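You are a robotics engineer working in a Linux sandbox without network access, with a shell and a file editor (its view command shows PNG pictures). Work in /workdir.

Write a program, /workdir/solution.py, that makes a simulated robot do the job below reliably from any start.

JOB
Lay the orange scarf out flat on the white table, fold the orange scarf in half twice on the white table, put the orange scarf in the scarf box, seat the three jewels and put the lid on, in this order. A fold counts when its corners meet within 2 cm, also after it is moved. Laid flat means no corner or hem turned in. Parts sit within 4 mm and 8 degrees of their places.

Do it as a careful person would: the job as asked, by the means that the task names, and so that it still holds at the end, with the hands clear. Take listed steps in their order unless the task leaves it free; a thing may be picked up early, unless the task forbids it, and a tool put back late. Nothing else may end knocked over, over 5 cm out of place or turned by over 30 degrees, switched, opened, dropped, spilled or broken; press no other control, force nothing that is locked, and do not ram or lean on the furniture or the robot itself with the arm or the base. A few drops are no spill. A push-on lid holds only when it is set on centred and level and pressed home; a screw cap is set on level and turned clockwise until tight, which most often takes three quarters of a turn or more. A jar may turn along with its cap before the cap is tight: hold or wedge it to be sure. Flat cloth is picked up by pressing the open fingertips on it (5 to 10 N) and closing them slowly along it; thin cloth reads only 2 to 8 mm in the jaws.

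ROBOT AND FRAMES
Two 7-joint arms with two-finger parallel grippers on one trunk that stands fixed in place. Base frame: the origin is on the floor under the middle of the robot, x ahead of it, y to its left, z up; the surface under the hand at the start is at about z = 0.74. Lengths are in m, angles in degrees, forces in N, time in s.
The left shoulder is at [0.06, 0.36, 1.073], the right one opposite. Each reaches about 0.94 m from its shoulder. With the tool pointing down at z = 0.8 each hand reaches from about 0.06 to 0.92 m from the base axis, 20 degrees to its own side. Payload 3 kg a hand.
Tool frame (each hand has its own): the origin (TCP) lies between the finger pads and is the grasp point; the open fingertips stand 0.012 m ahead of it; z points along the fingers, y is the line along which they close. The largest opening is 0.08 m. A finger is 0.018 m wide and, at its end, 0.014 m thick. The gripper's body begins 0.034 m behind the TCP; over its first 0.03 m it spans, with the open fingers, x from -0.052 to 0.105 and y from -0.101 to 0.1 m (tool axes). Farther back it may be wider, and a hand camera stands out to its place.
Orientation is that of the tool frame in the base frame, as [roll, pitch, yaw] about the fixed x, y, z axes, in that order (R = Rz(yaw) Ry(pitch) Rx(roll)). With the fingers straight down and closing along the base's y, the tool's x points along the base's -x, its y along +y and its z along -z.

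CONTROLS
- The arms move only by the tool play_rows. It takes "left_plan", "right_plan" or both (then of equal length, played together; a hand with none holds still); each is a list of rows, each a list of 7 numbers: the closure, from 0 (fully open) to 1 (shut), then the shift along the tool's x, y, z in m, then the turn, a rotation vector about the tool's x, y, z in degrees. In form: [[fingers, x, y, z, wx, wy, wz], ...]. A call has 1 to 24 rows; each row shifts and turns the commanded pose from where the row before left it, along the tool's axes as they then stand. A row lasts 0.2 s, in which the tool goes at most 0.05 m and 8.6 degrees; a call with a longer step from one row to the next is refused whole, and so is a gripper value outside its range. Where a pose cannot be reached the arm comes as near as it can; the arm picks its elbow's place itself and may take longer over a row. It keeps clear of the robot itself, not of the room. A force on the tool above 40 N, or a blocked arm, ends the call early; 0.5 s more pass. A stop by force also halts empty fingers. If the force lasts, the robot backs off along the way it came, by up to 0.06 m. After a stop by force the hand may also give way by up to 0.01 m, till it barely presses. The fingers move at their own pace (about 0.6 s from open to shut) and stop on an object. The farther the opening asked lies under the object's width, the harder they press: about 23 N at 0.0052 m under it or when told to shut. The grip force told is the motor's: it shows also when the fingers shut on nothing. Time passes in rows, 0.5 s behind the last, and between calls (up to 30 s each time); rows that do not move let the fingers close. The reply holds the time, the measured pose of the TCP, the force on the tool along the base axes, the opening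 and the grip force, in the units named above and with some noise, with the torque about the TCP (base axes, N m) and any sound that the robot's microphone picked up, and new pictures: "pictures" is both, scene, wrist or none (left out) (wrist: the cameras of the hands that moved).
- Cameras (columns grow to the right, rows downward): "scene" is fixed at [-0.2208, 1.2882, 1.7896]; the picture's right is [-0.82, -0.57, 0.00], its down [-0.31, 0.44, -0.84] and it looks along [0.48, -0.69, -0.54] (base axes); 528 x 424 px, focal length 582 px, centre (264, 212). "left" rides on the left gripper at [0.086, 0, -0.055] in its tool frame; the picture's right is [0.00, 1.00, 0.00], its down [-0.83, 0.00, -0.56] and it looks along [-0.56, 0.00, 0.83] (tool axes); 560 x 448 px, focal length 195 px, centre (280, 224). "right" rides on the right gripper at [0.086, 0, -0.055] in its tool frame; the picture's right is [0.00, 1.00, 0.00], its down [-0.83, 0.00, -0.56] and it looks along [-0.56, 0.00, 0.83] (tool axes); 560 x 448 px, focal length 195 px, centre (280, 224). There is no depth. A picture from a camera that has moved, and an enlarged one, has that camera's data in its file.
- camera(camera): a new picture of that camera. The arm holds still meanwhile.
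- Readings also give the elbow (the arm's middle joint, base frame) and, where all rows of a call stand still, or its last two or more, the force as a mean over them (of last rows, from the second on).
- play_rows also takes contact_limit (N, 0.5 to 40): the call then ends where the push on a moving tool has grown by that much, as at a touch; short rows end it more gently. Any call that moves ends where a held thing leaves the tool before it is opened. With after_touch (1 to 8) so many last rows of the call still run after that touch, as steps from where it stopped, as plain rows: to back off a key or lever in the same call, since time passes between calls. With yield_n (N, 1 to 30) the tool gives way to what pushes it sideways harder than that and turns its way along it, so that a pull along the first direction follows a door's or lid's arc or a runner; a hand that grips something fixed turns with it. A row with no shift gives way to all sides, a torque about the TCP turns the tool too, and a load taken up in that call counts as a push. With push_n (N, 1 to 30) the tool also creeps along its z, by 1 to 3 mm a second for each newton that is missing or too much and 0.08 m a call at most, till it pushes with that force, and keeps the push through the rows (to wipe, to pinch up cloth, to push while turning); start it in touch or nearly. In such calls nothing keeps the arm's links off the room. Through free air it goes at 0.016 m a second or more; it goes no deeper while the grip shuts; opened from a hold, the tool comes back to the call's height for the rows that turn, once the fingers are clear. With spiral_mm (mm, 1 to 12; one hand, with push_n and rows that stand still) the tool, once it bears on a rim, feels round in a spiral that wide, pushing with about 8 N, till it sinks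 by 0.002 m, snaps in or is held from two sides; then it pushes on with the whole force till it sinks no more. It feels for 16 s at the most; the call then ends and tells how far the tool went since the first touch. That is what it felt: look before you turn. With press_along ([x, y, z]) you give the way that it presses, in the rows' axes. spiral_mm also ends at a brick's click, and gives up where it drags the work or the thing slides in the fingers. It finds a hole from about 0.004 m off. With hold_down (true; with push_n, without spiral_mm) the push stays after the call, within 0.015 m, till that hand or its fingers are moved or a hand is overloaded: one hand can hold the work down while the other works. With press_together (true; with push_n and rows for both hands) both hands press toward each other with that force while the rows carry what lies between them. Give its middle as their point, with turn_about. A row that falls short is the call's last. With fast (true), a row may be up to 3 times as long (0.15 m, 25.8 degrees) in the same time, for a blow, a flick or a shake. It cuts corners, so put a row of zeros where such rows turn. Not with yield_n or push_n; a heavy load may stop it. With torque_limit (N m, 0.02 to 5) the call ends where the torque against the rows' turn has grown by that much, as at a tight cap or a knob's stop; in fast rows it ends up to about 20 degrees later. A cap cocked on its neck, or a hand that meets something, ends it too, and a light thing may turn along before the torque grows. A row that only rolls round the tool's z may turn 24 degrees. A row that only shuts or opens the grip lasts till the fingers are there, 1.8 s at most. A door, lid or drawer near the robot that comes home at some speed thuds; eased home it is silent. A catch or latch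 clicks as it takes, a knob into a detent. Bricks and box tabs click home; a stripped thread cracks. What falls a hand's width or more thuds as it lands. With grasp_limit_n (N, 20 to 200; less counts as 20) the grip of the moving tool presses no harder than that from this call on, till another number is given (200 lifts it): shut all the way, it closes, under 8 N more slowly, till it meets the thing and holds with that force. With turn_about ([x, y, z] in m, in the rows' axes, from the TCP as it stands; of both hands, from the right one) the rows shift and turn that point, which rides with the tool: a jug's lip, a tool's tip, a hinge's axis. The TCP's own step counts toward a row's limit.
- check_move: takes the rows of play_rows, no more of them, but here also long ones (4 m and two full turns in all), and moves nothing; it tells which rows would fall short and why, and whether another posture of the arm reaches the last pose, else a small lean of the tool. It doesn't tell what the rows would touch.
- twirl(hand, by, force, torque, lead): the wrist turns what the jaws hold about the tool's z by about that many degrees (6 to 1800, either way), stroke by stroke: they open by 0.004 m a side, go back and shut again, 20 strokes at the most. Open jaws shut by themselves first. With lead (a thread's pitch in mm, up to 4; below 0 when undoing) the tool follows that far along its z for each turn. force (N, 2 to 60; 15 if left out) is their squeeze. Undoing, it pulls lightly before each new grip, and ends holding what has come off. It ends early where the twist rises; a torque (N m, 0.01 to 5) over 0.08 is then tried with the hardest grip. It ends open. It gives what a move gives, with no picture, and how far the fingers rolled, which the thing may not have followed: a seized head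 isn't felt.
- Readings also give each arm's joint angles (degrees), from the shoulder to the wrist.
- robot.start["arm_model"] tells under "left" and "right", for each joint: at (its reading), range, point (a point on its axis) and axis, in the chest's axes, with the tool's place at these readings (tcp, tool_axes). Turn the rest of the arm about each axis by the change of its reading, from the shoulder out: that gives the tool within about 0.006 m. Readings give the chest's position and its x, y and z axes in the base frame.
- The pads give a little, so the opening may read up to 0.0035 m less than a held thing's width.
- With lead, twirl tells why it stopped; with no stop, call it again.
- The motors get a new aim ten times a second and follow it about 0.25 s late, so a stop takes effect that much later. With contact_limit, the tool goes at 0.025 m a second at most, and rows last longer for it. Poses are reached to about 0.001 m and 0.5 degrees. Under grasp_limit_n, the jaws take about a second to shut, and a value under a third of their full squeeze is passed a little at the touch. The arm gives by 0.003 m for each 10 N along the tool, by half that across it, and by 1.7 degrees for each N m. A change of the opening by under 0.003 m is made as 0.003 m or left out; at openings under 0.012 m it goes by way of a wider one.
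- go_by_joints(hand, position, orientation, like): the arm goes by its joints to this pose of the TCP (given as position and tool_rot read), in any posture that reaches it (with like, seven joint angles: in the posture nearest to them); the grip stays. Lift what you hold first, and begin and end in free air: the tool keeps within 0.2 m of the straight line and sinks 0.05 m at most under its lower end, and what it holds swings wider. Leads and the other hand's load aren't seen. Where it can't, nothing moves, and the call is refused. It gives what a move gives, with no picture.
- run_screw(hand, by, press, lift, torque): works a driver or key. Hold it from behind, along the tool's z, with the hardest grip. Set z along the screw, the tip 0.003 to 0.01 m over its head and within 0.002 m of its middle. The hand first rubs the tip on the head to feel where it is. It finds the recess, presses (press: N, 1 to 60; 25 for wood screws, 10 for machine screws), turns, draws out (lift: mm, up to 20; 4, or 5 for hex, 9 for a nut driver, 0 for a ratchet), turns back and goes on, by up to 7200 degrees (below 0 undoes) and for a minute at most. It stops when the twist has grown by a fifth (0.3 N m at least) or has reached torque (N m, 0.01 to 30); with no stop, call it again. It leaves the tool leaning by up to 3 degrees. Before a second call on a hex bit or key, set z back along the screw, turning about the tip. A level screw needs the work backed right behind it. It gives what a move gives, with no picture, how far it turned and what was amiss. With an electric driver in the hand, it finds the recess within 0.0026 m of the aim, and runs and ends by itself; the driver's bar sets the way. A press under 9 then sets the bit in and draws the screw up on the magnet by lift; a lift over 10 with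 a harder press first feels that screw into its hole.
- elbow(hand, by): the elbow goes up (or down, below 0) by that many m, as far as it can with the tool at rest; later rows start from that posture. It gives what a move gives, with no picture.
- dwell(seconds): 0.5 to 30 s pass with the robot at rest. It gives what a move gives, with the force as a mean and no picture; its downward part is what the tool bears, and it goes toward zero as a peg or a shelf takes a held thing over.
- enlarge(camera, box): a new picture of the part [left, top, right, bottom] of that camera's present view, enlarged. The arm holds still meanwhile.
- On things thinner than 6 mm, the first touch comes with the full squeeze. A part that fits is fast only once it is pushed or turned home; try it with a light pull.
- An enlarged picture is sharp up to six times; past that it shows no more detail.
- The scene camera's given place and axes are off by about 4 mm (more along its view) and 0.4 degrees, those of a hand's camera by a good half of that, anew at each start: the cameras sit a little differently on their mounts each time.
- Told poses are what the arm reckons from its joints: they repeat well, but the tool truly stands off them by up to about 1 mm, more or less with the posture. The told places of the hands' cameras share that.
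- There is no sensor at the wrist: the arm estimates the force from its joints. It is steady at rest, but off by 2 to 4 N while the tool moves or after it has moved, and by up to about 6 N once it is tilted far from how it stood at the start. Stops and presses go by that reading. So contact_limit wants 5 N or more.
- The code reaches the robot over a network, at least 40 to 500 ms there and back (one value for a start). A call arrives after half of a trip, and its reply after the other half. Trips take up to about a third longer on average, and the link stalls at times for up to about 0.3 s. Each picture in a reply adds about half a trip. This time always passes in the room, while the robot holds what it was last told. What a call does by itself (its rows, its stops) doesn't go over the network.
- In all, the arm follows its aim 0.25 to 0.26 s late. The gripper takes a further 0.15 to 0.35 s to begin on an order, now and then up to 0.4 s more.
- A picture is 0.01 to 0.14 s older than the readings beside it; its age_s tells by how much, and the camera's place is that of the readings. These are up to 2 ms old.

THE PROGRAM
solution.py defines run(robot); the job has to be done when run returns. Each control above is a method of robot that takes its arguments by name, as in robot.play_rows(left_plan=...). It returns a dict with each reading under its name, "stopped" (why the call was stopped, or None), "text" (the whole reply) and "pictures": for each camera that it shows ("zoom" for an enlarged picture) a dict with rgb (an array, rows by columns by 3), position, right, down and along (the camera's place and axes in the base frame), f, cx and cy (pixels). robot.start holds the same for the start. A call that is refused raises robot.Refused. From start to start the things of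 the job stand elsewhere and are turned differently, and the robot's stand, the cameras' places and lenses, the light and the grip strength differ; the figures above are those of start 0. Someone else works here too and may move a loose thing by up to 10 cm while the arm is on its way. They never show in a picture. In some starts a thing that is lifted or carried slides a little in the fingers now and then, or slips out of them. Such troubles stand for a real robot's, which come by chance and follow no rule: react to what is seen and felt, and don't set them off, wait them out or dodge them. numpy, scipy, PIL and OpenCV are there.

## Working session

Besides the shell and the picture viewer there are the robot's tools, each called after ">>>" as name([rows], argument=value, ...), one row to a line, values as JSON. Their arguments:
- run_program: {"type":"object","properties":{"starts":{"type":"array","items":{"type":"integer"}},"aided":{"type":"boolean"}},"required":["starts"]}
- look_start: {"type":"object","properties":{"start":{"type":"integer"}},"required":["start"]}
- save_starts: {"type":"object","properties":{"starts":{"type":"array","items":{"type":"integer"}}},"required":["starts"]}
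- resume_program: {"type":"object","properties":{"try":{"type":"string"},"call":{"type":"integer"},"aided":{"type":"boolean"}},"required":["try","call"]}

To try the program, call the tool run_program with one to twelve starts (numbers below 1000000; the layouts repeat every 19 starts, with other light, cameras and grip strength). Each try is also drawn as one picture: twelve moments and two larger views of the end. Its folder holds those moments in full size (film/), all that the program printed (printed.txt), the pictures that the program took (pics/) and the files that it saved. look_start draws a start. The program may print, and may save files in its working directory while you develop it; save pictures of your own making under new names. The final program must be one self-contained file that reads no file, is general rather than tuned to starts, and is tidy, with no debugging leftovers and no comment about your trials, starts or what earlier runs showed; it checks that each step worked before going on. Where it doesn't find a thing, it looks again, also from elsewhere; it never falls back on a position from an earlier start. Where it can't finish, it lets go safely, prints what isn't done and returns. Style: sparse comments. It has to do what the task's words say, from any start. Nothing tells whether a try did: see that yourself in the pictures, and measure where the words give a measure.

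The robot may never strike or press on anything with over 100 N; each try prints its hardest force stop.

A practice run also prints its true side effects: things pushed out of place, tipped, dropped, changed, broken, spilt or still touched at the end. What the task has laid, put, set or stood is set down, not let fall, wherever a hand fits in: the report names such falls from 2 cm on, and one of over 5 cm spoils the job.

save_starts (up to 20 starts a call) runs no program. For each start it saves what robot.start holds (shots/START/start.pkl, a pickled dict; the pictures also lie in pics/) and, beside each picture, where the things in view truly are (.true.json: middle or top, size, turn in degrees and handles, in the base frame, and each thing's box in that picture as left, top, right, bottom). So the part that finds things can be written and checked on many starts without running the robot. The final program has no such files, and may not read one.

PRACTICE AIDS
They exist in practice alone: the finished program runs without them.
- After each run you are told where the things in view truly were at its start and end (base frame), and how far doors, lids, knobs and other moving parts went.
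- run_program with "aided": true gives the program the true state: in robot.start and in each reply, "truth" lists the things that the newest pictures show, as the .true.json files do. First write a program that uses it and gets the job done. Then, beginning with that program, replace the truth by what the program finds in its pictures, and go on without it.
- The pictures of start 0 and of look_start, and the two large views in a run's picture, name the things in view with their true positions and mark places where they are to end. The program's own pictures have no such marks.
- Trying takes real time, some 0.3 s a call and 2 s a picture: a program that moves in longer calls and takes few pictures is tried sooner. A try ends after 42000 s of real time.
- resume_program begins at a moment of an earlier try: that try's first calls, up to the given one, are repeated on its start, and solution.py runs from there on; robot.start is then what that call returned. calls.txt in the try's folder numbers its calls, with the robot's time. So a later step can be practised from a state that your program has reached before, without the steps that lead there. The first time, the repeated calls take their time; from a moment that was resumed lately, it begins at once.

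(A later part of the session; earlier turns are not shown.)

```bash
cd /workdir; cat src/a_base.py
```

```text
"""Lays the scarf flat, folds it twice, packs it with the three jewels and closes the box."""
import cv2
import numpy as np
from scipy import ndimage
from scipy.optimize import least_squares
from scipy.spatial import cKDTree
from scipy.spatial.transform import Rotation
from scipy.stats import theilslopes

HANDS = ('left', 'right')
SIDE = {'left': 1, 'right': -1}
OTHER = {'left': 'right', 'right': 'left'}
OPEN = 0.08
TIP = 0.012
CAMERA_OFFSET = 0.086
REACH = 0.785
WIDE, FULL = (105, 0, 455, 280), (0, 0, 560, 448)
CARRY = 0.062

TABLE = 0.74
TABLE_SIZE = (0.51, 1.28)
SCARF = 0.35
BOX_SIZE, BOX_TOP = np.array([0.222, 0.278]), TABLE + 0.046
LID_SIZE, LID_TOP, RIBBON = np.array([0.231, 0.287]), TABLE + 0.020, 0.0225
INSERT_TOP = TABLE + 0.029
INSIDE, INSIDE_SIZE, BOX_FLOOR = (0.0, -0.028), (0.212, 0.212), TABLE + 0.004
POCKETS = {'ring': (-0.068, 0.108), 'round brooch': (0.0, 0.108), 'square brooch': (0.068, 0.108)}
WIDTH = {'ring': 0.029, 'round brooch': 0.040, 'square brooch': 0.028, 'lid': 0.025}
HEIGHT = {'ring': 0.024, 'round brooch': 0.018, 'square brooch': 0.017, 'lid': 0.043}
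DEPTH = {'ring': 0.013, 'round brooch': 0.008, 'square brooch': 0.008, 'lid': 0.018}


class Trouble(Exception):
    """A step did not work out."""


# ---------------------------------------------------------------- geometry

def unit(v):
    return np.asarray(v, float) / np.linalg.norm(v)


def heading(v):
    return float(np.degrees(np.arctan2(v[1], v[0])))


def toward(yaw):
    return np.array([np.cos(np.radians(yaw)), np.sin(np.radians(yaw))])


def span(p, q):
    return np.linalg.norm(np.asarray(p)[..., :2] - np.asarray(q)[..., :2], axis=-1)


def nearest(angle, to, period=360):
    return to + (angle - to + period / 2) % period - period / 2


def raised(xy, z):
    xy = np.asarray(xy, float)
    return np.concatenate([xy, np.broadcast_to(z, xy.shape[:-1])[..., None]], -1)


def shoulder(hand):
    return np.array([0.06, 0.36 * SIDE[hand]])


def reaches(hand, xy, beyond=0.0):
    """Whether a hand gets to a place on the table with its fingers down; tilted, it gets a little beyond."""
    return span(xy, shoulder(hand)) < REACH + beyond


def drawn_in(hand, xy):
    """The place itself, or the nearest one that a hand gets to with its fingers down."""
    return shoulder(hand) + (xy - shoulder(hand)) * min(1, REACH / span(xy, shoulder(hand)))


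def easy_yaw(hand, xy):
    """The yaw at which the wrist is in the middle of its range."""
    return heading(np.asarray(xy)[:2] - shoulder(hand)) - 45 * SIDE[hand]


def tool_axes(pose):
    return Rotation.from_euler('ZXY', [pose[3], pose[5], 180 - pose[4]], degrees=True).as_matrix()


def within_reach(hand, xy, z, yaw, lean=0.0):
    """A pose whose fingers point outward just as far as the arm needs to get there."""
    away = toward(heading(np.asarray(xy) - shoulder(hand)) - yaw)
    for tilt in range(0, 44, 2):
        pose = np.array([*xy, z, yaw, lean + tilt * away[0], tilt * away[1]])
        fingers = tool_axes(pose)[:, 2]
        wrist = pose[:3] - 0.21 * fingers - raised(shoulder(hand), 1.073)
        if np.hypot(wrist @ fingers, np.linalg.norm(np.cross(wrist, fingers)) - 0.088) < 0.7:
            break
    return dict(xy=xy, z=z, yaw=yaw, lean=pose[4], roll=pose[5])


class Frame:
    """A place and a turn on the table."""

    def __init__(self, xy, yaw=0.0):
        self.xy, self.yaw = np.array(xy[:2], float), float(yaw)
        self.axes = np.array([toward(yaw), toward(yaw + 90)])

    def at(self, a, b):
        return self.xy + np.stack(np.broadcast_arrays(a, b), -1) @ self.axes

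    def local(self, points):
        return (np.asarray(points)[..., :2] - self.xy) @ self.axes.T

    def distance(self, points, size):
        beyond = np.abs(self.local(points)) - np.asarray(size) / 2
        return np.linalg.norm(np.maximum(beyond, 0), axis=-1) + np.minimum(beyond.max(-1), 0)

    def turning_to(self, other):
        """Frames that lead to the other one; they shift in the first half of the turn."""
        return [Frame(self.xy + min(2 * part, 1) * (other.xy - self.xy), self.yaw + part * (other.yaw - self.yaw))
                for part in np.linspace(0, 1, 2 + int(abs(other.yaw - self.yaw) / 7.5))]

    def border(self, size):
        along, end = np.linspace(-0.5, 0.5, 25), np.full(25, 0.5)
        return self.at(np.r_[along, along, end, -end] * size[0], np.r_[end, -end, along, along] * size[1])

    def grid(self, size, step):
        a, b = (np.arange(-s / 2, s / 2, step) + step / 2 for s in size)
        return self.at(a[:, None], b[None, :])


def rectangle(points, yaw=None):
    """The smallest rectangle round the points: its first axis is the one nearest yaw, or the short one."""
    centre, size, angle = cv2.minAreaRect((points * 1000).astype(np.float32))
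    size = np.array(size) / 1000
    swap = size[0] > size[1] if yaw is None else abs(nearest(angle, yaw, 180) - yaw) > 45
    if swap:
        size, angle = size[::-1], angle + 90
    return Frame(np.array(centre) / 1000, nearest(angle, yaw or 0, 180)), size


# ---------------------------------------------------------------- vision

class View:
    """A picture with its camera, and with the table's colour made neutral."""

    def __init__(self, picture, white, mount):
        self.rgb = cv2.GaussianBlur((picture['rgb'] / white).astype(np.float32), (0, 0), 0.7)
        self.focal = picture['f']
        self.centre = np.array([picture['cx'], picture['cy']]) - 0.5
        self.told = (np.array(picture['position'], float),
                     np.array([picture['right'], picture['down'], picture['along']], float).T)
        self.set_mount(mount)

    def set_mount(self, mount):
        origin, axes = self.told
        self.origin = origin + axes @ mount[:3]
        self.axes = axes @ Rotation.from_rotvec(mount[3:]).as_matrix()

    def pixel(self, points):
        local = (points - self.origin) @ self.axes
        return self.centre + self.focal * local[..., :2] / np.maximum(local[..., 2:], 1e-4)

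    def ray(self, pixels):
        return raised((pixels - self.centre) / self.focal, 1.0) @ self.axes.T

    def on_level(self, pixels, z):
        ray = self.ray(pixels)
        return self.origin[:2] + ray[..., :2] * ((z - self.origin[2]) / ray[..., 2])[..., None]

    def sample(self, points):
        """The colours at a grid of points; black where they are out of view."""
        pixels = np.clip(self.pixel(points), -9, 9999).astype(np.float32)
        return cv2.remap(self.rgb, pixels[..., 0], pixels[..., 1], cv2.INTER_LINEAR)


def table_white(picture):
    """The colour cast of a picture from above, read off the table top."""
    view = View(picture, np.ones(3), np.zeros(6))
    pixels = view.sample(raised(Frame((0.63, 0.7 * view.origin[1])).grid((0.38, 0.6), 0.002), TABLE)).reshape(-1, 3)
    bright = pixels[pixels[:, 1] > 0.66 * np.percentile(pixels[:, 1], 70)]
    pale = bright[(bright.min(1) > 0.64 * bright.max(1)) & (bright.max(1) < 252)]
    return np.median(pale / pale[:, :1], 0)


class Colours:
    """Colour classes of a white-balanced picture."""

    def __init__(self, rgb):
        red, green, blue = np.moveaxis(rgb + 2.0, -1, 0)
        self.seen = rgb.sum(-1) > 0
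        self.warmth = warmth = 1 - blue / red
        hue = (green - blue) / np.maximum(red - blue, 1)
        lit = red > 22
        yellow = np.interp(red, (235, 254), (0.57, 0.67))  # overexposed orange looks yellower
        self.orange = lit & (warmth > 0.4) & (hue > 0.3) & (hue < yellow)
        self.bleached = (red > 248) & (warmth > 0.28) & (hue > 0.3) & (hue < 0.8)
        self.gold = lit & (warmth > 0.42) & (hue >= yellow + 0.02) & (hue < 0.9)
        self.red = lit & (green < 0.82 * red) & (abs(blue - green) < 0.22 * (red - green))
        self.pink = (red > 130) & (green > 0.6 * red) & (green < 0.88 * red) & (blue > green)
        self.teal = (green > 1.4 * red) & (green > 45)
        self.purple = (green < 0.8 * red) & (blue - green > 0.35 * (red - green))
        self.warm = (warmth > 0.15) & (hue > 0.25) & (hue < 0.9)


def disc(radius):
    return cv2.getStructuringElement(cv2.MORPH_ELLIPSE, (2 * max(1, round(radius)) + 1,) * 2)


def morph(mask, operation, radius):
    return cv2.morphologyEx(mask.astype(np.uint8), operation, disc(radius)).astype(bool)


def blobs(mask, least):
    """The connected parts of a mask that have at least so many cells, the largest first."""
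    labels, _ = ndimage.label(mask)
    sizes = np.bincount(labels.ravel())[1:]
    return [labels == i + 1 for i in np.argsort(-sizes) if sizes[i] >= least]


def convex(mask):
    hull = cv2.convexHull(cv2.findNonZero(mask.astype(np.uint8)))
    return cv2.fillConvexPoly(np.zeros(mask.shape, np.uint8), hull, 1).astype(bool)


def cloth_mask(rgb, step):
    colours = Colours(rgb)
    core = morph(colours.orange | colours.bleached, cv2.MORPH_OPEN, 0.002 / step)
    parts = blobs(morph(core, cv2.MORPH_CLOSE, 0.009 / step), 4e-4 / step ** 2)
    body = max(parts, key=lambda part: (part & colours.orange).sum(), default=np.zeros_like(core))
    if (body & colours.orange).sum() < 3e-4 / step ** 2:
        return np.zeros_like(core)
    fringe = morph(body, cv2.MORPH_DILATE, 0.012 / step) & colours.warm
    jewel = morph(colours.gold & (colours.warmth > 0.5) & ~colours.bleached, cv2.MORPH_OPEN, 0.001 / step)
    mask = morph((body & core) | (fringe & ~jewel), cv2.MORPH_OPEN, 0.001 / step)
    return ndimage.binary_fill_holes(blobs(morph(mask, cv2.MORPH_CLOSE, 0.008 / step), 1)[0])


def table_border(view, frame, width, depth):
    """How far along the frame's first axis the bright table top begins."""
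    grid = frame.grid((depth, width), 0.001)
    rgb = view.sample(raised(grid, TABLE))
    light = rgb.min(-1)
    rise = np.where((rgb[6:, :, 0] > 0) & (rgb[:-6, :, 0] > 0), light[6:] - light[:-6], 0)
    profile = np.median(rise, 1)
    if profile.max() < 20:
        raise Trouble('the edge of the table was not seen')
    return frame.local(grid[3:-3, 0][profile > 0.7 * profile.max()])[:, 0].mean()


def rim_pixels(view, frame, size, top, reach):
    """Pixels on the outline of a purple cuboid, with the side and the height of each."""
    found = []
    blur = 14
    step = 2.5 * np.linalg.norm(raised(frame.xy, top) - view.origin) / view.focal / (blur - 2)
    inward = np.arange(reach + blur * step, -reach - blur * step, -step)
    for axis in (0, 1):
        for sign in (-1, 1):
            wall_shows = sign * frame.local(view.origin)[axis] > size[axis] / 2
            z = TABLE if wall_shows else top
            across = sign * (size[axis] / 2 + inward)[None, :]
            along = np.linspace(-0.42, 0.42, 28)[:, None] * size[1 - axis]
            points = raised(frame.at(*((across, along) if axis == 0 else (along, across))), z)
            rgb = view.sample(points)
            colours = Colours(rgb)
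            for line, green, purple, seen in zip(points, rgb[..., 1], colours.purple, colours.seen):
                first = np.argmax(purple)
                if not blur < first < len(line) - blur or not seen[first - blur:first + blur + 1].all():
                    continue
                drop = np.maximum(-np.diff(green[first - blur:first + blur + 1]), 0) ** 2
                if green[first - blur] > 1.3 * green[first + blur]:
                    edge = first - blur + 0.5 + drop @ np.arange(len(drop)) / drop.sum()
                    found.append([*view.pixel(line[0] + edge * (line[1] - line[0])), z, axis, sign])
    return np.array(found).reshape(-1, 5)


def rim_errors(view, rim, frame, size):
    axis = rim[:, 3].astype(int)
    local = frame.local(view.on_level(rim[:, :2], rim[:, 2]))
    return rim[:, 4] * local[np.arange(len(rim)), axis] - size[axis] / 2


def fit_cuboid(view, frame, size, top):
    """Refines the place of the box or the lid on its outline; None if the outline does not fit."""
    for reach in (0.04, 0.015, 0.008):
        rim = rim_pixels(view, frame, size, top, reach)
        if min((rim[:, 3] == axis).sum() for axis in (0, 1)) < 16:
            return None
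        fit = least_squares(lambda v: rim_errors(view, rim, Frame(v, v[2]), size), [*frame.xy, frame.yaw],
                            loss='soft_l1', f_scale=0.002, x_scale=[1, 1, 400])
        frame = Frame(fit.x, fit.x[2])
    return frame if np.median(np.abs(fit.fun)) < 0.004 and len(rim) > 50 else None


def find_cuboids(view, area):
    """The box and the lid among the purple things on the table."""
    step, found = 0.003, {}
    grid = area.grid(TABLE_SIZE, step)
    purple = Colours(view.sample(raised(grid, TABLE + 0.03))).purple
    purple = sum(blobs(purple, 12), np.zeros_like(purple))
    for group in blobs(morph(purple, cv2.MORPH_DILATE, 0.03 / step), 0.02 / step ** 2):
        blob = group & purple
        frame, size = rectangle(grid[blob])
        if np.abs(size - LID_SIZE).max() > 0.05:
            continue
        solid = blob.sum() * step ** 2 > 0.55 * size.prod()
        frame = fit_cuboid(view, frame, *((LID_SIZE, LID_TOP) if solid else (BOX_SIZE, BOX_TOP)))
        if frame:
            found['lid' if solid else 'box'] = frame
    return found


def turned_to_insert(view, box):
    """The box's frame with its second axis toward the insert."""
    def warmth(end):
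        strip = Frame(box.at(0, end * 0.1), box.yaw).grid((0.16, 0.04), 0.003)
        colours = Colours(view.sample(raised(strip, INSERT_TOP)))
        return np.median(colours.warmth[~colours.purple])
    return box if warmth(1) > warmth(-1) else Frame(box.xy, box.yaw + 180)


def find_jewels(view, grid, step, floor=TABLE, allowed=True):
    """The jewels that show on a grid over the table, as the points that each covers."""
    colours = Colours(view.sample(raised(grid, floor + 0.016)))
    found = {}

    def take(name, mask, least, most):
        mask = mask & allowed
        for group in blobs(morph(mask, cv2.MORPH_DILATE, 0.004 / step), least / step ** 2):
            blob = convex(group & mask)
            if least < blob.sum() * step ** 2 < most and (group & mask).sum() > 0.2 * blob.sum():
                found[name] = grid[blob]
                return

    red = morph((colours.red | colours.pink) & allowed, cv2.MORPH_OPEN, 0.002 / step)
    cloth = morph(colours.orange, cv2.MORPH_OPEN, 0.004 / step)
    take('round brooch', morph(colours.teal, cv2.MORPH_OPEN, 0.002 / step), 3e-4, 16e-4)
    take('square brooch', red, 2e-4, 9e-4)
    take('ring', colours.gold & ~morph(red, cv2.MORPH_DILATE, 0.016 / step) & ~morph(cloth, cv2.MORPH_CLOSE, 0.008 / step),
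         3.5e-4, 16e-4)
    return found


def sharpness(points, tip, radius):
    """The share of a disc round the tip that the cloth covers: a quarter at a flat corner."""
    return (span(points, tip) < radius).sum() * 1e-6 / (np.pi * radius ** 2)


def inward(points, tip):
    return unit(points[span(points, tip) < 0.05].mean(0) - tip)


def flare(points, tip, side, radius):
    """The angle between a frame at a tip of the cloth and its outline on one side, so far from the tip."""
    ring = tip.local(points[np.abs(span(points, tip.xy) - radius) < 0.002])
    return np.degrees(np.arctan2(side * ring[:, 1], ring[:, 0])).max(initial=0)


class Sheet:
    """The scarf from above: its points a millimetre apart, and the four straight sides that fit its outline."""

    CORNERS = NEAR_LEFT, NEAR_RIGHT, FAR_RIGHT, FAR_LEFT = (-1, 1), (-1, -1), (1, -1), (1, 1)

    def __init__(self, points):
        self.points = points
        self.frame, self.size = rectangle(points, 0)
        self.area = len(points) * 1e-6
        local = self.frame.local(points)
        sides = {(axis, sign): self.fit_side(local, axis, sign) for axis in (0, 1) for sign in (-1, 1)}
        self.corner, self.tip, self.missing = {}, {}, {}
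        for key in self.CORNERS:
            (a, b), (c, d) = sides[0, key[0]], sides[1, key[1]]
            self.corner[key] = self.frame.at(*np.linalg.lstsq([[1, -a], [-c, 1]], [b, d], rcond=None)[0])
            self.tip[key] = points[np.argmax(local @ key)]
            self.missing[key] = span(points, self.corner[key]).min()
        self.middle = np.mean(list(self.corner.values()), 0)
        self.sides = np.array([span(self.corner[key], self.corner[self.CORNERS[i - 3]]) for i, key in enumerate(self.CORNERS)])

    def fit_side(self, local, axis, sign):
        places = np.linspace(-0.38, 0.38, 15) * self.size[1 - axis]
        outmost = [sign * (sign * local[np.abs(local[:, 1 - axis] - place) < 0.002, axis]).max(initial=-1) for place in places]
        return theilslopes(outmost, places)[:2]

    def pointing(self, key):
        """A frame at a corner that points outward along its bisector."""
        return Frame(self.corner[key], self.frame.yaw + heading(key))

    def matches(self, size, slack):
        """Whether the near, right, far and left side are as long as those of a rectangle, with all its corners there."""
        return (np.abs(self.sides - np.tile(size[::-1], 2)).max() < slack and max(self.missing.values()) < slack
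                and self.area > (1 - 3 * slack) * np.prod(size))

    def has_near_hem(self, slack):
        ends = self.tip[self.NEAR_LEFT], self.tip[self.NEAR_RIGHT]
        return (self.area > 0.6 * SCARF ** 2 and -slack < span(*ends) - SCARF < 0.02 and abs(heading(ends[0] - ends[1]) - 90) < 25
                and cKDTree(self.points[::7]).query(np.linspace(*ends, 30))[0].max() < 0.015)
```

```bash
cd /workdir; cat src/b_rig.py src/dev.py
```

```text
# ---------------------------------------------------------------- arms

class Rig:
    """Moves the hands and takes pictures.

    A pose is x, y, z, yaw, lean, roll and the gap of the jaws. With the three angles at zero the
    fingers point down and the camera is on the robot's side; lean tips the hand over its camera.
    """

    KEYS = ('x', 'y', 'z', 'yaw', 'lean', 'roll', 'gap')

    def __init__(self, robot):
        self.robot = robot
        self.pose, self.axes, self.width, self.joints, self.white = {}, {}, {}, {}, {}
        self.mount = {hand: np.zeros(6) for hand in HANDS}
        self.read(robot.start)
        if not self.pose: self.read(robot.dwell(seconds=0.5))  #D
        self.gap = dict(self.width)
        self.gap = {h: 0 if w < 0.01 else w for h, w in self.width.items()}  #D

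    def read(self, reply):
        D.reply(reply)  #D
        for hand in HANDS:
            if hand + '_position' not in reply: continue  #D
            position = np.array(reply[hand + '_position'], float)
            turn = Rotation.from_euler('xyz', reply[hand + '_tool_rot'], degrees=True)
            yaw, roll, pitch = turn.as_euler('ZXY', degrees=True)
            before = self.pose[hand][3] if hand in self.pose else easy_yaw(hand, position)
            self.pose[hand] = np.array([*position, nearest(yaw, before), 180 - pitch % 360, roll])
            self.axes[hand] = turn.as_matrix()
            self.width[hand], self.joints[hand] = reply[hand + '_grip_width'], reply[hand + '_joint angles']
        return reply

    def changed(self, pose, target):
        pose = pose.copy()
        for key, value in target.items():
            pose[slice(2) if key == 'xy' else self.KEYS.index(key)] = value
        return pose

    def plan(self, legs):
        hands = [hand for hand in HANDS if any(hand in leg for leg in legs)]
        now = {hand: np.append(self.pose[hand], self.gap[hand]) for hand in hands}
        axes = dict(self.axes)
        rows, poses = {hand: [] for hand in hands}, {hand: [] for hand in hands}
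        for leg in legs:
            change, count = {}, leg.get('rows', 1)
            for hand in hands:
                change[hand] = move = self.changed(now[hand], leg.get(hand, {})) - now[hand]
                count = max(count, np.linalg.norm(move[:3]) / leg.get('step', 0.048),
                            np.hypot(abs(move[3]) + abs(move[5]), move[4]) / 8.3)
            count = int(np.ceil(count - 1e-6))
            for hand in hands:
                for _ in range(count):
                    now[hand] = now[hand] + change[hand] / count
                    turned = tool_axes(now[hand])
                    shift = axes[hand].T @ change[hand][:3] / count
                    turn = Rotation.from_matrix(axes[hand].T @ turned).as_rotvec(degrees=True)
                    rows[hand].append([float(v) for v in (np.clip(1 - now[hand][6] / OPEN, 0, 1), *shift, *turn)])
                    poses[hand].append(now[hand])
                    axes[hand] = turned
        return rows, poses

    def send(self, rows, goals, **options):
        try:
            reply = self.robot.play_rows(**{f'{hand}_plan': plan for hand, plan in rows.items()}, **options)
        except self.robot.Refused as refusal:
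            raise Trouble(f'a move was refused ({refusal})') from refusal
        for hand, goal in goals.items():
            self.pose[hand][3] = (self.pose[hand][3] + goal[3]) / 2  # the yaw is counted on through a half turn
            self.gap[hand] = round(max(goal[6], 0.0), 5)
        return self.read(reply)['stopped']

    def off_by(self, goals):
        errors = np.abs([self.pose[hand] - goal[:6] for hand, goal in goals.items()])
        return max(errors[:, :3].max(), errors[:, 3:].max() / 400)

    def play(self, *legs, **options):
        """Plays legs of the form {hand: {key: value}, 'step': m a row, 'rows': at least so many}.

        With options a stop is an outcome and is returned; without, a stop or a missed pose is a Trouble.
        """
        rows, poses = self.plan(legs)
        total = len(next(iter(rows.values())))
        for first in range(0, total, 24):
            last = min(first + 24, total) - 1
            goals = {hand: poses[hand][last] for hand in rows}
            stopped = self.send({hand: plan[first:last + 1] for hand, plan in rows.items()}, goals, **options)
            if not stopped and 'push_n' not in options and 0.008 < self.off_by(goals) < 0.04:
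                rest, _ = self.plan([{hand: dict(zip(self.KEYS, goal)) for hand, goal in goals.items()}])
                stopped = self.send(rest, goals, **options)
            if stopped and options:
                return stopped
            if stopped:
                raise Trouble(stopped)
            if 'push_n' not in options and self.off_by(goals) > 0.012:
                raise Trouble('a hand did not reach its pose')
        return None

    def go(self, hand, **target):
        self.play({hand: target})

    def rise(self, hand, z):
        if self.pose[hand][2] < z - 0.005:
            self.go(hand, z=z)

    def swing(self, hand, like, **target):
        """Takes a hand by its joints through the air to a pose, in the posture nearest the given one."""
        goal = self.changed(np.append(self.pose[hand], self.gap[hand]), target)
        turn = Rotation.from_matrix(tool_axes(goal)).as_euler('xyz', degrees=True)
        before = self.joints[hand]  #D
        try:
            reply = self.robot.go_by_joints(hand=hand, position=goal[:3].tolist(), orientation=turn.tolist(),
                                            like=[float(angle) for angle in like])
        except self.robot.Refused as refusal:
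            raise Trouble(f'the {hand} arm could not change its posture ({refusal})') from refusal
        self.pose[hand][3] = goal[3]
        if self.read(reply)['stopped']:
            raise Trouble(reply['stopped'])
        D.log('swing', hand, np.array(before).astype(int), np.array(self.joints[hand]).astype(int))  #D

    def twisted(self, hand):
        """Whether the elbow has swung far round or the wrist has flipped over."""
        joints = self.joints[hand]
        return abs(joints[0] + SIDE[hand] * heading(self.pose[hand][:2] - shoulder(hand))) > 70 or abs(joints[4]) > 80

    def untwist(self, hand):
        """Brings an arm with an empty hand back to its ordinary posture, high over the table's edge."""
        if not self.twisted(hand):
            return
        x, y, z = self.pose[hand][:3]
        try:
            self.play(*[{hand: leg} for leg in (dict(z=0.87), dict(x=max(x, 0.5), z=0.96)) if leg['z'] > z] or [{hand: {}}])
        except Trouble:
            if self.pose[hand][2] < 0.87:
                raise
        self.swing(hand, [0, 0, 0, 140, 0, 55, 0], xy=(0.52, 0.34 * SIDE[hand]), z=1.05, yaw=0, lean=0, roll=0)

    def travel(self, hand, xy, z, yaw, gap=OPEN):
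        """Takes an empty hand over the things on the table to a pose."""
        self.untwist(hand)
        legs = [{hand: dict(z=0.87)}] if self.pose[hand][2] < 0.86 else []
        self.play(*legs, {hand: dict(within_reach(hand, xy, z, yaw), gap=gap)})

    def park(self, *hands):
        for hand in hands:
            self.untwist(hand)
        goal = {hand: dict(xy=(0.36, 0.6 * SIDE[hand]), z=1.05, yaw=0, lean=0, roll=0, gap=OPEN) for hand in hands
                if span(self.pose[hand], (0.36, 0.6 * SIDE[hand])) > 0.02}
        low = {hand: dict(z=0.9) for hand in goal if self.pose[hand][2] < 0.87}
        if goal:
            self.play(*([low] if low else []), goal)

    def look(self, hand, box=WIDE, around=None, radius=0.0):
        """An enlarged picture of a part of the hand camera's view, or of a ball round a point."""
        if around is not None:
            local = self.axes[hand].T @ (around - self.pose[hand][:3]) - (CAMERA_OFFSET, 0, -0.055)
            right, down, along = local[1], local @ (-0.83, 0, -0.56), local @ (-0.56, 0, 0.83)
            half = np.clip(230 * radius / along, 40, 224) * np.array([1.25, 1.0])
            middle = np.clip(np.array([280, 224]) + 195 * np.array([right, down]) / along, half, (560, 448) - half)
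            box = (*(middle - half), *(middle + half))
        picture = self.robot.enlarge(camera=hand, box=[int(v) for v in box])
        D.picture(picture, hand, self)  #D
        picture = picture['pictures']['zoom']
        if hand not in self.white:
            self.white[hand] = table_white(picture)
        return View(picture, self.white[hand], self.mount[hand])


import os, pickle, sys, time  #D
class Dev:  #D
    def __init__(s):  #D
        s.truth, s.t, s.pics, s.cap = {}, 0, [], 150  #D
        try: s.start = int(os.getcwd().split('start')[-1])  #D
        except ValueError: s.start = 0  #D
        s.var = s.start // 19; s.tab = 0.024; s.t0 = time.time()  #D
    def log(s, *a):  #D
        f = lambda v: np.round(v, 4).tolist() if isinstance(v, (np.ndarray, float, np.floating)) else v  #D
        print(f'{s.t:5.0f}|{(time.time() - s.t0) / 60:.0f}', *map(f, a), file=open('log.txt', 'a'))  #D
    def reply(s, r):  #D
        s.t = r.get('clock', s.t); s.last = r  #D
        if time.time() - s.t0 > s.cap * 60: s.cap = 1e9; s.log('CAP'); raise SystemExit  #D
        if r.get('truth'): s.truth = {**s.truth, **{t['name']: t for t in r['truth']}}  #D
        ex = [x[:170] for x in r.get('text', '').split('\n') if not x.startswith(('left_', 'right_', 'chest', 'clock', 'left joints allow', 'right joints allow', 'stops so far')) and 'changed by as much as was asked' not in x]  #D
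        if ex and s.t and 'zoom' not in r.get('pictures', {}): s.log('   TEXT', ex)  #D
    def picture(s, r, hand, rig):  #D
        s.reply(r)  #D
        s.pics.append(dict(pic=r['pictures']['zoom'], tag=sys._getframe(2).f_code.co_name, hand=hand, t=s.t, truth=s.truth, pose=dict(rig.pose), mount=rig.mount[hand], white=rig.white.get(hand)))  #D
        pickle.dump(s.pics[-1], open('log.pkl', 'ab'))  #D
    def cloth(s, tag, *a):  #D
        t = s.truth.get('orange scarf', {}); c = np.array(t.get('own_corners', [[0, 0, 0]] * 4))  #D
        d = sorted(int(1000 * np.linalg.norm(c[i] - c[j])) for i in range(4) for j in range(i))  #D
        s.log(tag, *a, 'T', str(t.get('own_corners')).replace(' ', '').replace('0.', '.'), t.get('lies_open'), 'd', str(d).replace(' ', ''))  #D
    def trouble(s, trouble, rig):  #D
        import traceback; s.log('TROUBLE', trouble, [f.name for f in traceback.extract_tb(sys.exc_info()[2])], {h: p.round(3).tolist() for h, p in rig.pose.items()}, rig.width)  #D
    def true(s, name):  #D
        t = s.truth.get({'ring': 'scarf ring', 'box': 'scarf box', 'lid': 'scarf box lid'}.get(name, name), {})  #D
        return t.get('centre'), t.get('yaw'), t.get('tilt')  #D
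D = Dev()  #D
def print(*a, _p=print, **k):  #D
    _p(*a, **{'file': open('log.txt', 'a'), **k})  #D
```

```bash
cd /workdir; cat src/c_table.py
```

```text
# ---------------------------------------------------------------- the table and the rigid things

class Bench:
    """Keeps track of what is on the table, and moves the jewels and the lid."""

    WORK_SIZE = np.array([0.46, 0.43])

    def __init__(self, rig):
        self.rig = rig
        self.table = self.edge = self.box = self.lid = self.work = None
        self.jewels, self.held, self.seated, self.closed = {}, {}, [], False
        self.cloth = np.zeros((0, 2))
        self.surveys = 0

    def survey(self, hands=HANDS):
        """Looks over the table with the free hands, each time from other places."""
        rig = self.rig
        for _ in range(3):
            x, y, z = ((0.54, 0.4, 1.18), (0.5, 0.33, 1.25), (0.58, 0.47, 1.2))[self.surveys % 3]
            self.surveys += 1
            rig.play({hand: dict(z=max(rig.pose[hand][2], 0.9)) for hand in hands},
                     {hand: dict(xy=(x, y * SIDE[hand]), z=z, yaw=0, lean=0, roll=0, gap=OPEN) for hand in hands})
            views = [rig.look(hand) for hand in hands]
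            if self.table is None:
                self.edge = 0.42 + np.mean([table_border(view, Frame((0.42, 0.8 * view.origin[1])), 0.25, 0.2) for view in views])
                end = -0.6 + table_border(views[1], Frame((self.edge + 0.25, -0.6), 90), 0.25, 0.36)
                self.table = Frame(np.array([self.edge, end]) + 0.009 + np.array(TABLE_SIZE) / 2)
            rig.play({hands[0]: dict(y=0.0), **{hand: dict(xy=(0.36, -0.6), z=1.05) for hand in hands[1:]}})
            views.insert(0, rig.look(hands[0]))
            found = {}
            for view in views:
                found.update({name: (frame, view) for name, frame in find_cuboids(view, self.table).items()})
            if 'box' in found and self.box:
                self.box = Frame(found['box'][0].xy, nearest(found['box'][0].yaw, self.box.yaw, 180))
            elif 'box' in found:
                self.box = turned_to_insert(*found['box'][::-1])
            if 'lid' in found:
                self.lid = found['lid'][0]
            if all(name in found or hand not in hands for name, hand in (('box', 'left'), ('lid', 'right'))):
                break
        if self.box is None or self.lid is None:
            raise Trouble('the box or the lid was not found')
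        self.note_small_things(views)
        D.log('survey', self.edge, self.table.xy, 'box', self.box.xy, self.box.yaw, D.true('box'), 'lid', self.lid.xy, self.lid.yaw, D.true('lid'), {n: p.round(3).tolist() for n, p in self.jewels.items()})  #D

    def in_sight(self, view, grid):
        """Which places of the table are not hidden by the box or the lid."""
        pixels = view.pixel(raised(grid, TABLE + 0.016))
        return np.all([frame.distance(view.on_level(pixels, z), size) > 0.004
                       for frame, size, top in ((self.box, BOX_SIZE, BOX_TOP), (self.lid, LID_SIZE, LID_TOP))
                       for z in (TABLE, top)], 0)

    def note_small_things(self, views):
        step = 0.0015
        grid = self.table.grid(TABLE_SIZE, step)
        sightings, cloth = [], np.zeros(grid.shape[:2], bool)
        for view in views:
            for name, points in find_jewels(view, grid, step, allowed=self.in_sight(view, grid)).items():
                sightings.append((-abs(points[:, 1].mean() - view.origin[1]), name, points.mean(0)))
            cloth |= cloth_mask(view.sample(raised(grid, TABLE + 0.005)), step)
        self.jewels = {name: xy for name, xy in self.jewels.items()
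                       if self.level(xy) > TABLE or min(abs(xy[1] - view.origin[1]) for view in views) > 0.3}
        self.jewels.update({name: xy for _, name, xy in sorted(sightings, key=lambda s: s[0]) if name not in self.seated})
        self.cloth = grid[::4, ::4][cloth[::4, ::4]]

    def level(self, xy):
        """The height of what a jewel would lie on at a place."""
        if self.box.distance(xy, BOX_SIZE) < 0:
            return INSERT_TOP if self.box.local(xy)[1] > 0.078 else TABLE + 0.014
        return LID_TOP if self.lid.distance(xy, LID_SIZE) < 0 else TABLE

    def room(self, points, but=None, within=(0, 0)):
        """The distance from points to the nearest thing; to the rim of the box or the lid if within lies inside it."""
        gaps = [frame.distance(points, size) * np.sign(frame.distance(within, size))
                for name, frame, size in (('box', self.box, BOX_SIZE), ('lid', self.lid, LID_SIZE)) if name != but]
        gaps += [span(points, xy) - WIDTH[name] * 0.6 for name, xy in self.jewels.items() if name != but]
        if len(self.cloth) and but != 'scarf' and self.box.distance(within, BOX_SIZE) > 0:
            gaps.append(cKDTree(self.cloth).query(points)[0])
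        return np.min(gaps, 0)

    def finger_room(self, xy, yaw, gap, but):
        across = np.array([-0.016, 0, 0, 0.016]) + gap / 2 * np.array([-1, -1, 1, 1])
        return self.room(Frame(xy, yaw).at(np.array([[-0.01], [0.01]]), across), but, xy).min()

    def choose_work_area(self):
        """The strip of the table on which the scarf is handled: beside the box, as central as may be."""
        depth, width = self.WORK_SIZE
        outline = self.box.border(BOX_SIZE)
        box_limit = outline[outline[:, 0] < self.edge + depth, 1].min(initial=1) - width / 2
        lid_limit = self.lid.border(LID_SIZE)[:, 1].max() + width / 2
        lane = min(box_limit - 0.002, np.clip(lid_limit + 0.002, 0.0, 0.07))
        self.rig.travel('left', (self.edge + 0.12, lane), 1.13, 0)
        self.edge += table_border(self.rig.look('left'), Frame((self.edge, lane)), 0.5, 0.04)
        self.work = Frame((self.edge + depth / 2, lane))
        D.log('work', self.work.xy, self.edge)  #D

    def in_the_way(self):
        names = [name for name, xy in self.jewels.items() if self.work.distance(xy, self.WORK_SIZE) < 0.025]
        return ['lid'] * bool(self.work.distance(self.lid.border(LID_SIZE), self.WORK_SIZE).min() < -0.008) + names

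    def free_spot(self, name, wish, hands, keep_out=False):
        """The free place nearest the wished one, within the reach of these hands; None if there is none."""
        spots = self.table.grid(TABLE_SIZE, 0.015).reshape(-1, 2)
        spots = spots[np.all([reaches(hand, spots, -0.04) for hand in hands], 0)]
        if name == 'lid':
            shapes = [(yaw, Frame((0, 0), yaw).grid(LID_SIZE + 0.02, 0.025).reshape(-1, 2)) for yaw in (self.lid.yaw, 0, 90)]
        else:
            shapes = [(0, np.array([radius * toward(yaw) for yaw in range(0, 360, 30) for radius in (0.02, 0.05)]))]
        options = []
        for yaw, shape in shapes:
            points = spots[:, None] + shape
            fits = (self.table.distance(points, TABLE_SIZE) < -0.003) & (self.room(points, name) > 0.018)
            if keep_out:
                fits &= self.work.distance(points, self.WORK_SIZE) > 0.005
            options += [Frame(xy, yaw) for xy in spots[fits.all(1)]]
        return min(options, key=lambda frame: span(frame.xy, wish), default=None)

    def grip_yaw(self, hand, name, xy, turn=None):
        """The yaw that leaves the fingers the most room round a jewel, and that room."""
        easy = easy_yaw(hand, xy) + 30 * SIDE[hand]
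        yaws = easy + np.arange(-90, 90, 15) if turn is None else nearest(turn, easy, 90) + np.array([-90, 0, 90]) * SIDE[hand]
        leeway = 135 if reaches(hand, xy) else 46
        options = [(yaw, self.finger_room(xy, yaw, WIDTH[name] + 0.016, name)) for yaw in yaws
                   if abs(yaw - heading(xy - shoulder(hand)) + 0.3 * (leeway - 46) * SIDE[hand]) < leeway]
        return max(options, key=lambda option: min(option[1], 0.015) - 2e-5 * abs(option[0] - easy))

    def close_look(self, hand, name, xy):
        """A jewel's middle and turn, seen from straight above."""
        floor, yaw = self.level(xy), self.grip_yaw(hand, name, xy)[0]
        if not reaches(hand, xy + CAMERA_OFFSET * toward(yaw)):
            yaw = easy_yaw(hand, xy) - 60 * SIDE[hand]
        self.rig.travel(hand, xy + CAMERA_OFFSET * toward(yaw), floor + 0.125, yaw, WIDTH[name] + 0.016)
        view = self.rig.look(hand, around=raised(xy, floor), radius=0.05)
        grid = Frame(xy).grid((0.1, 0.1), 0.0004)
        points = find_jewels(view, grid, 0.0004, floor, floor > TABLE or self.in_sight(view, grid)).get(name)
        D.log('close', name, None if points is None else points.mean(0), None if points is None else rectangle(points, 0)[0].yaw, D.true(name))  #D
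        if points is None:
            raise Trouble(f'the {name} is not where it was')
        return Frame(points.mean(0), rectangle(points, 0)[0].yaw)

    def make_way(self, hand):
        if self.rig.gap[OTHER[hand]] > 0.001:
            self.rig.park(OTHER[hand])

    def take_jewel(self, hand, name, lean=0):
        self.make_way(hand)
        for _ in range(3):
            guess = self.jewels[name]
            jewel = self.close_look(hand, name, guess)
            self.jewels[name] = jewel.xy
            if span(jewel.xy, guess) < 0.015:
                break
        yaw = self.grip_yaw(hand, name, jewel.xy, jewel.yaw if name == 'square brooch' else None)[0]
        floor = self.level(jewel.xy)
        height = TIP + (DEPTH[name] if floor == TABLE else 0.003)
        self.rig.play({hand: dict(within_reach(hand, jewel.xy, floor + height, yaw, lean), z=floor + 0.11)},
                      {hand: dict(z=floor + height + 0.03)})
        self.grip(hand, name, jewel.xy, floor, height)

    def grip(self, hand, name, xy, floor, height):
        """Grips a thing with the tool's middle at this height over what it lies on, and lifts it."""
        rig = self.rig
        if rig.play({hand: dict(xy=xy, z=floor + height), 'step': 0.005}, contact_limit=12):
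            raise Trouble(f'the fingers met something above the {name}')
        rig.play({hand: dict(gap=0)}, {'rows': 1})
        D.log('grip', name, rig.width[hand], rig.pose[hand], D.true(name))  #D
        if not -0.006 < rig.width[hand] - WIDTH[name] < 0.003:
            raise Trouble(f'the {name} was missed')
        self.jewels.pop(name, None)
        self.held[hand] = (name, height)
        rig.play({hand: dict(z=floor + height + 0.012), 'step': 0.006}, {hand: dict(z=floor + height + CARRY), 'step': 0.03})

    def has(self, hand):
        return hand in self.held and self.rig.width[hand] > WIDTH[self.held[hand][0]] / 2

    def carry(self, hand, xy, yaw):
        self.rig.play({hand: dict(xy=xy, yaw=yaw), 'step': 0.04})
        if not self.has(hand):
            raise Trouble('something slipped from the fingers')

    def lower(self, hand, xy, yaw, first, last):
        """Lowers what a hand holds, from the first height on slowly, till it touches; tells whether it did."""
        self.rig.play({hand: dict(xy=xy, yaw=yaw, z=first), 'step': 0.02}, {'rows': 1})
        touched = self.rig.play({hand: dict(xy=xy, yaw=yaw, z=last), 'step': 0.002}, contact_limit=6)
        if not self.has(hand):
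            raise Trouble('something slipped from the fingers')
        return bool(touched)

    def release(self, hand):
        name, _ = self.held.pop(hand)
        z = self.rig.pose[hand][2]
        self.rig.play({hand: dict(gap=WIDTH[name] + 0.008)}, {'rows': 2}, {hand: dict(z=z + 0.03), 'step': 0.015})

    def set_down(self, hand, spot):
        name, height = self.held[hand]
        if spot is None:
            raise Trouble(f'there is no free place for the {name}')
        yaw = nearest(spot.yaw, self.rig.pose[hand][3], 180) if name == 'lid' else self.rig.pose[hand][3]
        yaw = nearest(yaw, easy_yaw(hand, spot.xy), 180)
        self.carry(hand, spot.xy, yaw)
        if not self.lower(hand, spot.xy, yaw, TABLE + height + 0.015, TABLE + height - 0.007):
            self.rig.rise(hand, TABLE + height + CARRY)
            raise Trouble(f'the {name} did not touch the table')
        if name == 'lid':
            self.lid = spot
        else:
            self.jewels[name] = spot.xy
        self.release(hand)
        D.log('set down', name, spot.xy)  #D

    def measure(self, hand, frame, size, top, yaw, z=1.0):
        """The place of the box or the lid, seen from above it."""
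        self.rig.travel(hand, frame.xy, z, yaw)
        view = self.rig.look(hand)
        frame = fit_cuboid(view, frame, size, top)
        if frame is None:
            raise Trouble('the box or the lid is not where it was')
        return frame, view

    def take_lid(self, hand):
        self.make_way(hand)
        yaw = nearest(self.lid.yaw, easy_yaw(hand, self.lid.xy), 180)
        self.lid, _ = self.measure(hand, self.lid, LID_SIZE, LID_TOP, yaw)
        D.log('lid', self.lid.xy, self.lid.yaw, D.true('lid'))  #D
        height = LID_TOP - TABLE + TIP + 0.005
        self.rig.play({hand: dict(xy=self.lid.xy, yaw=nearest(self.lid.yaw, yaw, 180), lean=0, roll=0,
                                  z=TABLE + height + 0.03, gap=0.045)})
        self.grip(hand, 'lid', self.lid.xy, TABLE, height)

    def take_lid_again(self, hand):
        """Feels for the lid under the hand, wherever it rests, and takes it by its knob."""
        rig, height = self.rig, LID_TOP - TABLE + TIP + 0.005
        rig.go(hand, gap=0.06)
        rig.play({hand: dict(z=LID_TOP + TIP - 0.003), 'step': 0.004}, contact_limit=8)
        self.grip(hand, 'lid', rig.pose[hand][:2], rig.pose[hand][2] + 0.005 - height, height)

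    def let_go(self, hand):
        """Sets down the jewel or the lid in a hand, if there is one, and lifts the hand clear."""
        rig = self.rig
        if hand in self.held and not self.has(hand):
            name, _ = self.held.pop(hand)
            if name != 'lid':
                self.jewels[name] = rig.pose[hand][:2]
            elif self.box.distance(rig.pose[hand], BOX_SIZE) < 0.19:
                self.take_lid_again(hand)
        if hand in self.held:
            name, height = self.held[hand]
            rig.rise(hand, TABLE + height + CARRY)
            self.set_down(hand, self.free_spot(name, rig.pose[hand][:2], [hand]))
        rig.play({hand: dict(gap=min(OPEN, rig.width[hand] + 0.012))}, {'rows': 2}, grasp_limit_n=200)
        rig.rise(hand, 0.9)

    def move(self, hand, name, spot):
        if spot is None:
            raise Trouble(f'there is no free place for the {name}')
        if name == 'lid':
            self.take_lid(hand)
        else:
            self.take_jewel(hand, name)
        self.set_down(hand, spot)

    def clear_with_left(self):
        """Takes the jewels that lie free in the work area to beside the box."""
        for name in self.in_the_way():
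            if name != 'lid' and reaches('left', self.jewels[name], 0.04) and self.grip_yaw('left', name, self.jewels[name])[1] > 0.008:
                spot = self.free_spot(name, (self.edge, self.box.xy[1] + 0.1), ['left'], True)
                if spot:
                    self.move('left', name, spot)

    def next_to_clear(self):
        """The next thing that the right hand can take out of the work area, and where to."""
        for name in self.in_the_way():
            spot = self.free_spot(name, self.lid.xy if name == 'lid' else (self.edge, self.work.xy[1] - 0.3), ['right'], True)
            if spot and (name == 'lid' or reaches('right', self.jewels[name], 0.07)):
                return name, spot
        return None

    def clear_with_right(self):
        """Takes the lid and the other jewels out of the work area while the scarf is held aside."""
        for _ in range(4):
            try:
                self.survey(['right'])
                self.cloth = self.cloth[:0]
                while errand := self.next_to_clear():
                    self.move('right', *errand)
                return self.rig.park('right')
            except Trouble as trouble:
                print(f'Trying again: {trouble}.')
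                D.trouble(trouble, self.rig)  #D
                self.let_go('right')
        raise Trouble('the work area could not be cleared')

    def calibrate(self, hand, frame, size, top):
        """Finds how a hand's camera sits on its mount, from views of the box's or the lid's outline."""
        self.rig.park(OTHER[hand])
        views = []
        for turn, z in ((80, 1.0), (0, 1.12), (-80, 1.0)):
            frame, view = self.measure(hand, frame, size, top, easy_yaw(hand, frame.xy) + turn * SIDE[hand], z)
            views.append((view, rim_pixels(view, frame, size, top, 0.005)))
        doubt = np.array([0.003] * 3 + [0.006] * 3 + [0.0005] * 2)

        def errors(v):
            parts = [v[:8] / doubt * 0.0005]
            for view, rim in views:
                view.set_mount(v[:6])
                parts.append(rim_errors(view, rim, Frame(v[8:10], v[10]), size + v[6:8]))
            return np.concatenate(parts)

        fit = least_squares(errors, [0] * 8 + [*frame.xy, frame.yaw], loss='soft_l1', f_scale=0.0005,
                            x_scale=[*doubt, 0.003, 0.003, 0.5])
        D.log('calib', hand, (fit.x * 1000).round(1), np.median(np.abs(fit.fun)) * 1000, D.true('box' if top == BOX_TOP else 'lid'))  #D
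        if np.median(np.abs(fit.fun)) > 0.0008:
            raise Trouble('the box or the lid moved while it was measured')
        self.rig.mount[hand] = fit.x[:6]
        return Frame(fit.x[8:10], fit.x[10])

    def prepare(self):
        self.survey()
        if self.work is None:
            self.lid = self.calibrate('right', self.lid, LID_SIZE, LID_TOP)
            self.box = self.calibrate('left', self.box, BOX_SIZE, BOX_TOP)
            self.choose_work_area()

    def bring_to_left(self, name):
        """Sees to it that a thing lies on the bare table where the left hand gets at it."""
        if name != 'lid' and name not in self.jewels:
            raise Trouble(f'the {name} was not found')
        xy = self.lid.xy if name == 'lid' else self.jewels[name]
        if not reaches('left', xy, -0.02) and xy[1] < 0:
            self.move('right', name, self.free_spot(name, (self.edge + 0.15, 0.0), HANDS))
        elif name != 'lid' and (self.level(xy) > TABLE or not reaches('left', xy)):
            self.move('left', name, self.free_spot(name, (self.edge, xy[1]), ['left']))
        self.rig.park('right')

    def lid_in_hand(self):
        """How far the lid has slid along the left hand's fingers and how far it has turned, by the ribbons on its top."""
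        pose, view = self.rig.pose['left'], self.rig.look('left', FULL)
        across, near = np.arange(-0.025, 0.025, 0.0002), np.arange(-0.09, -0.04, 0.004)
        lines = []
        for turn, places in ((0, near), (90, np.r_[near, -near])):
            points = Frame(pose, pose[3] + turn).at(places[:, None], across)
            green = view.sample(raised(points, pose[2] - self.held['left'][1] + LID_TOP - TABLE))[..., 1]
            dark, bright = np.percentile(green, (20, 80), axis=1, keepdims=True)
            ribbon = np.clip(2.5 * (green - dark) / (bright - dark + 1) - 0.75, 0, 1) + 1e-6
            lines.append([*theilslopes(ribbon @ across / ribbon.sum(1), places)[:2], np.median(ribbon.sum(1)) * 0.0002])
        slopes, offsets, widths = np.transpose(lines)
        D.log('ribbon', np.degrees(slopes), offsets, widths, D.true('lid'), pose)  #D
        if np.ptp(slopes) > 0.03 or np.abs(widths - RIBBON).max() > 0.003:
            raise Trouble('the lid hangs askew in the fingers')
        shift = (CAMERA_OFFSET - offsets[1]) * RIBBON / widths.mean() - CAMERA_OFFSET
        return shift - np.clip(shift, -0.001, 0.001), np.degrees(slopes.mean())

    def insert(self, name, xy, yaw, rim):
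        """Puts what the left hand holds into its place; it feels for the pocket if a jewel stays on the rim."""
        rig = self.rig
        on_rim = rim + self.held['left'][1]
        self.carry('left', xy, yaw)
        if name == 'lid':
            shift, turn = self.lid_in_hand()
            xy, yaw = xy - shift * toward(yaw), yaw - turn
        self.lower('left', xy, yaw, on_rim + 0.007, on_rim - DEPTH[name] - 0.003)
        rig.look('left', around=raised(xy, rim), radius=0.05 if name != 'lid' else 0.3); D.log('insert', name, xy, rig.pose['left'], on_rim - rig.pose['left'][2], D.true(name), D.true('box'))  #D
        if name != 'lid' and on_rim - rig.pose['left'][2] < DEPTH[name] - 0.003:
            rig.play({'left': {}, 'rows': 3}, push_n=8, spiral_mm=3.5)
            rig.look('left', around=raised(xy, rim), radius=0.05 if name != 'lid' else 0.3); D.log('spiral', name, rig.pose['left'], on_rim - rig.pose['left'][2], D.true(name), D.true('box'))  #D
        if on_rim - rig.pose['left'][2] < (0.011 if name == 'lid' else 0.003) or not self.has('left'):
            raise Trouble(f'the {name} did not go into its place')
        self.release('left')

    def press_home(self, name, rim, force):
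        """Presses with shut fingers on what is under the left hand; tells by its height whether it is home."""
        rig = self.rig
        home = rim - DEPTH[name] + HEIGHT[name] + TIP
        rig.play({'left': dict(z=home + DEPTH[name] + 0.01)}, {'left': dict(gap=0.002)}, {'left': dict(z=home + DEPTH[name] + 0.002)})
        rig.play({'left': {}, 'rows': 16}, push_n=force)
        error = rig.pose['left'][2] - home
        rig.play({'left': dict(z=home + DEPTH[name] + 0.015), 'step': 0.015})
        rig.look('left', around=raised(rig.pose['left'][:2], rim), radius=0.05 if name != 'lid' else 0.3); D.log('pressed', name, error, D.true(name), D.true('box'))  #D
        return -0.005 < error < 0.0035

    def seat(self, name):
        self.bring_to_left(name)
        yaw = nearest(self.box.yaw + 90, easy_yaw('left', self.box.xy), 180)
        self.box, _ = self.measure('left', self.box, BOX_SIZE, BOX_TOP, yaw, 0.98)
        pocket, yaw, lean = self.box.at(*POCKETS[name]), nearest(self.box.yaw + 90, yaw, 180), 0
        if not reaches('left', pocket):
            away = heading(pocket - shoulder('left'))
            yaw, lean = nearest(yaw, away, 90) if name == 'square brooch' else away, 8
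        D.log('box', self.box.xy, self.box.yaw, D.true('box'))  #D
        self.take_jewel('left', name, lean)
        self.insert(name, pocket, yaw, INSERT_TOP)
        self.jewels[name] = self.rig.pose['left'][:2]
        if not self.press_home(name, INSERT_TOP, 8):
            raise Trouble(f'the {name} is not seated')
        del self.jewels[name]
        self.seated.append(name)

    def close_box(self):
        self.bring_to_left('lid')
        yaw = nearest(self.box.yaw, easy_yaw('left', self.box.xy), 180)
        self.box, _ = self.measure('left', self.box, BOX_SIZE, BOX_TOP, yaw)
        self.take_lid('left')
        self.insert('lid', self.box.xy, nearest(self.box.yaw, yaw, 180), BOX_TOP)
        if not self.press_home('lid', BOX_TOP, 18):
            self.take_lid_again('left')
            raise Trouble('the lid is not home')
        self.closed = True
```

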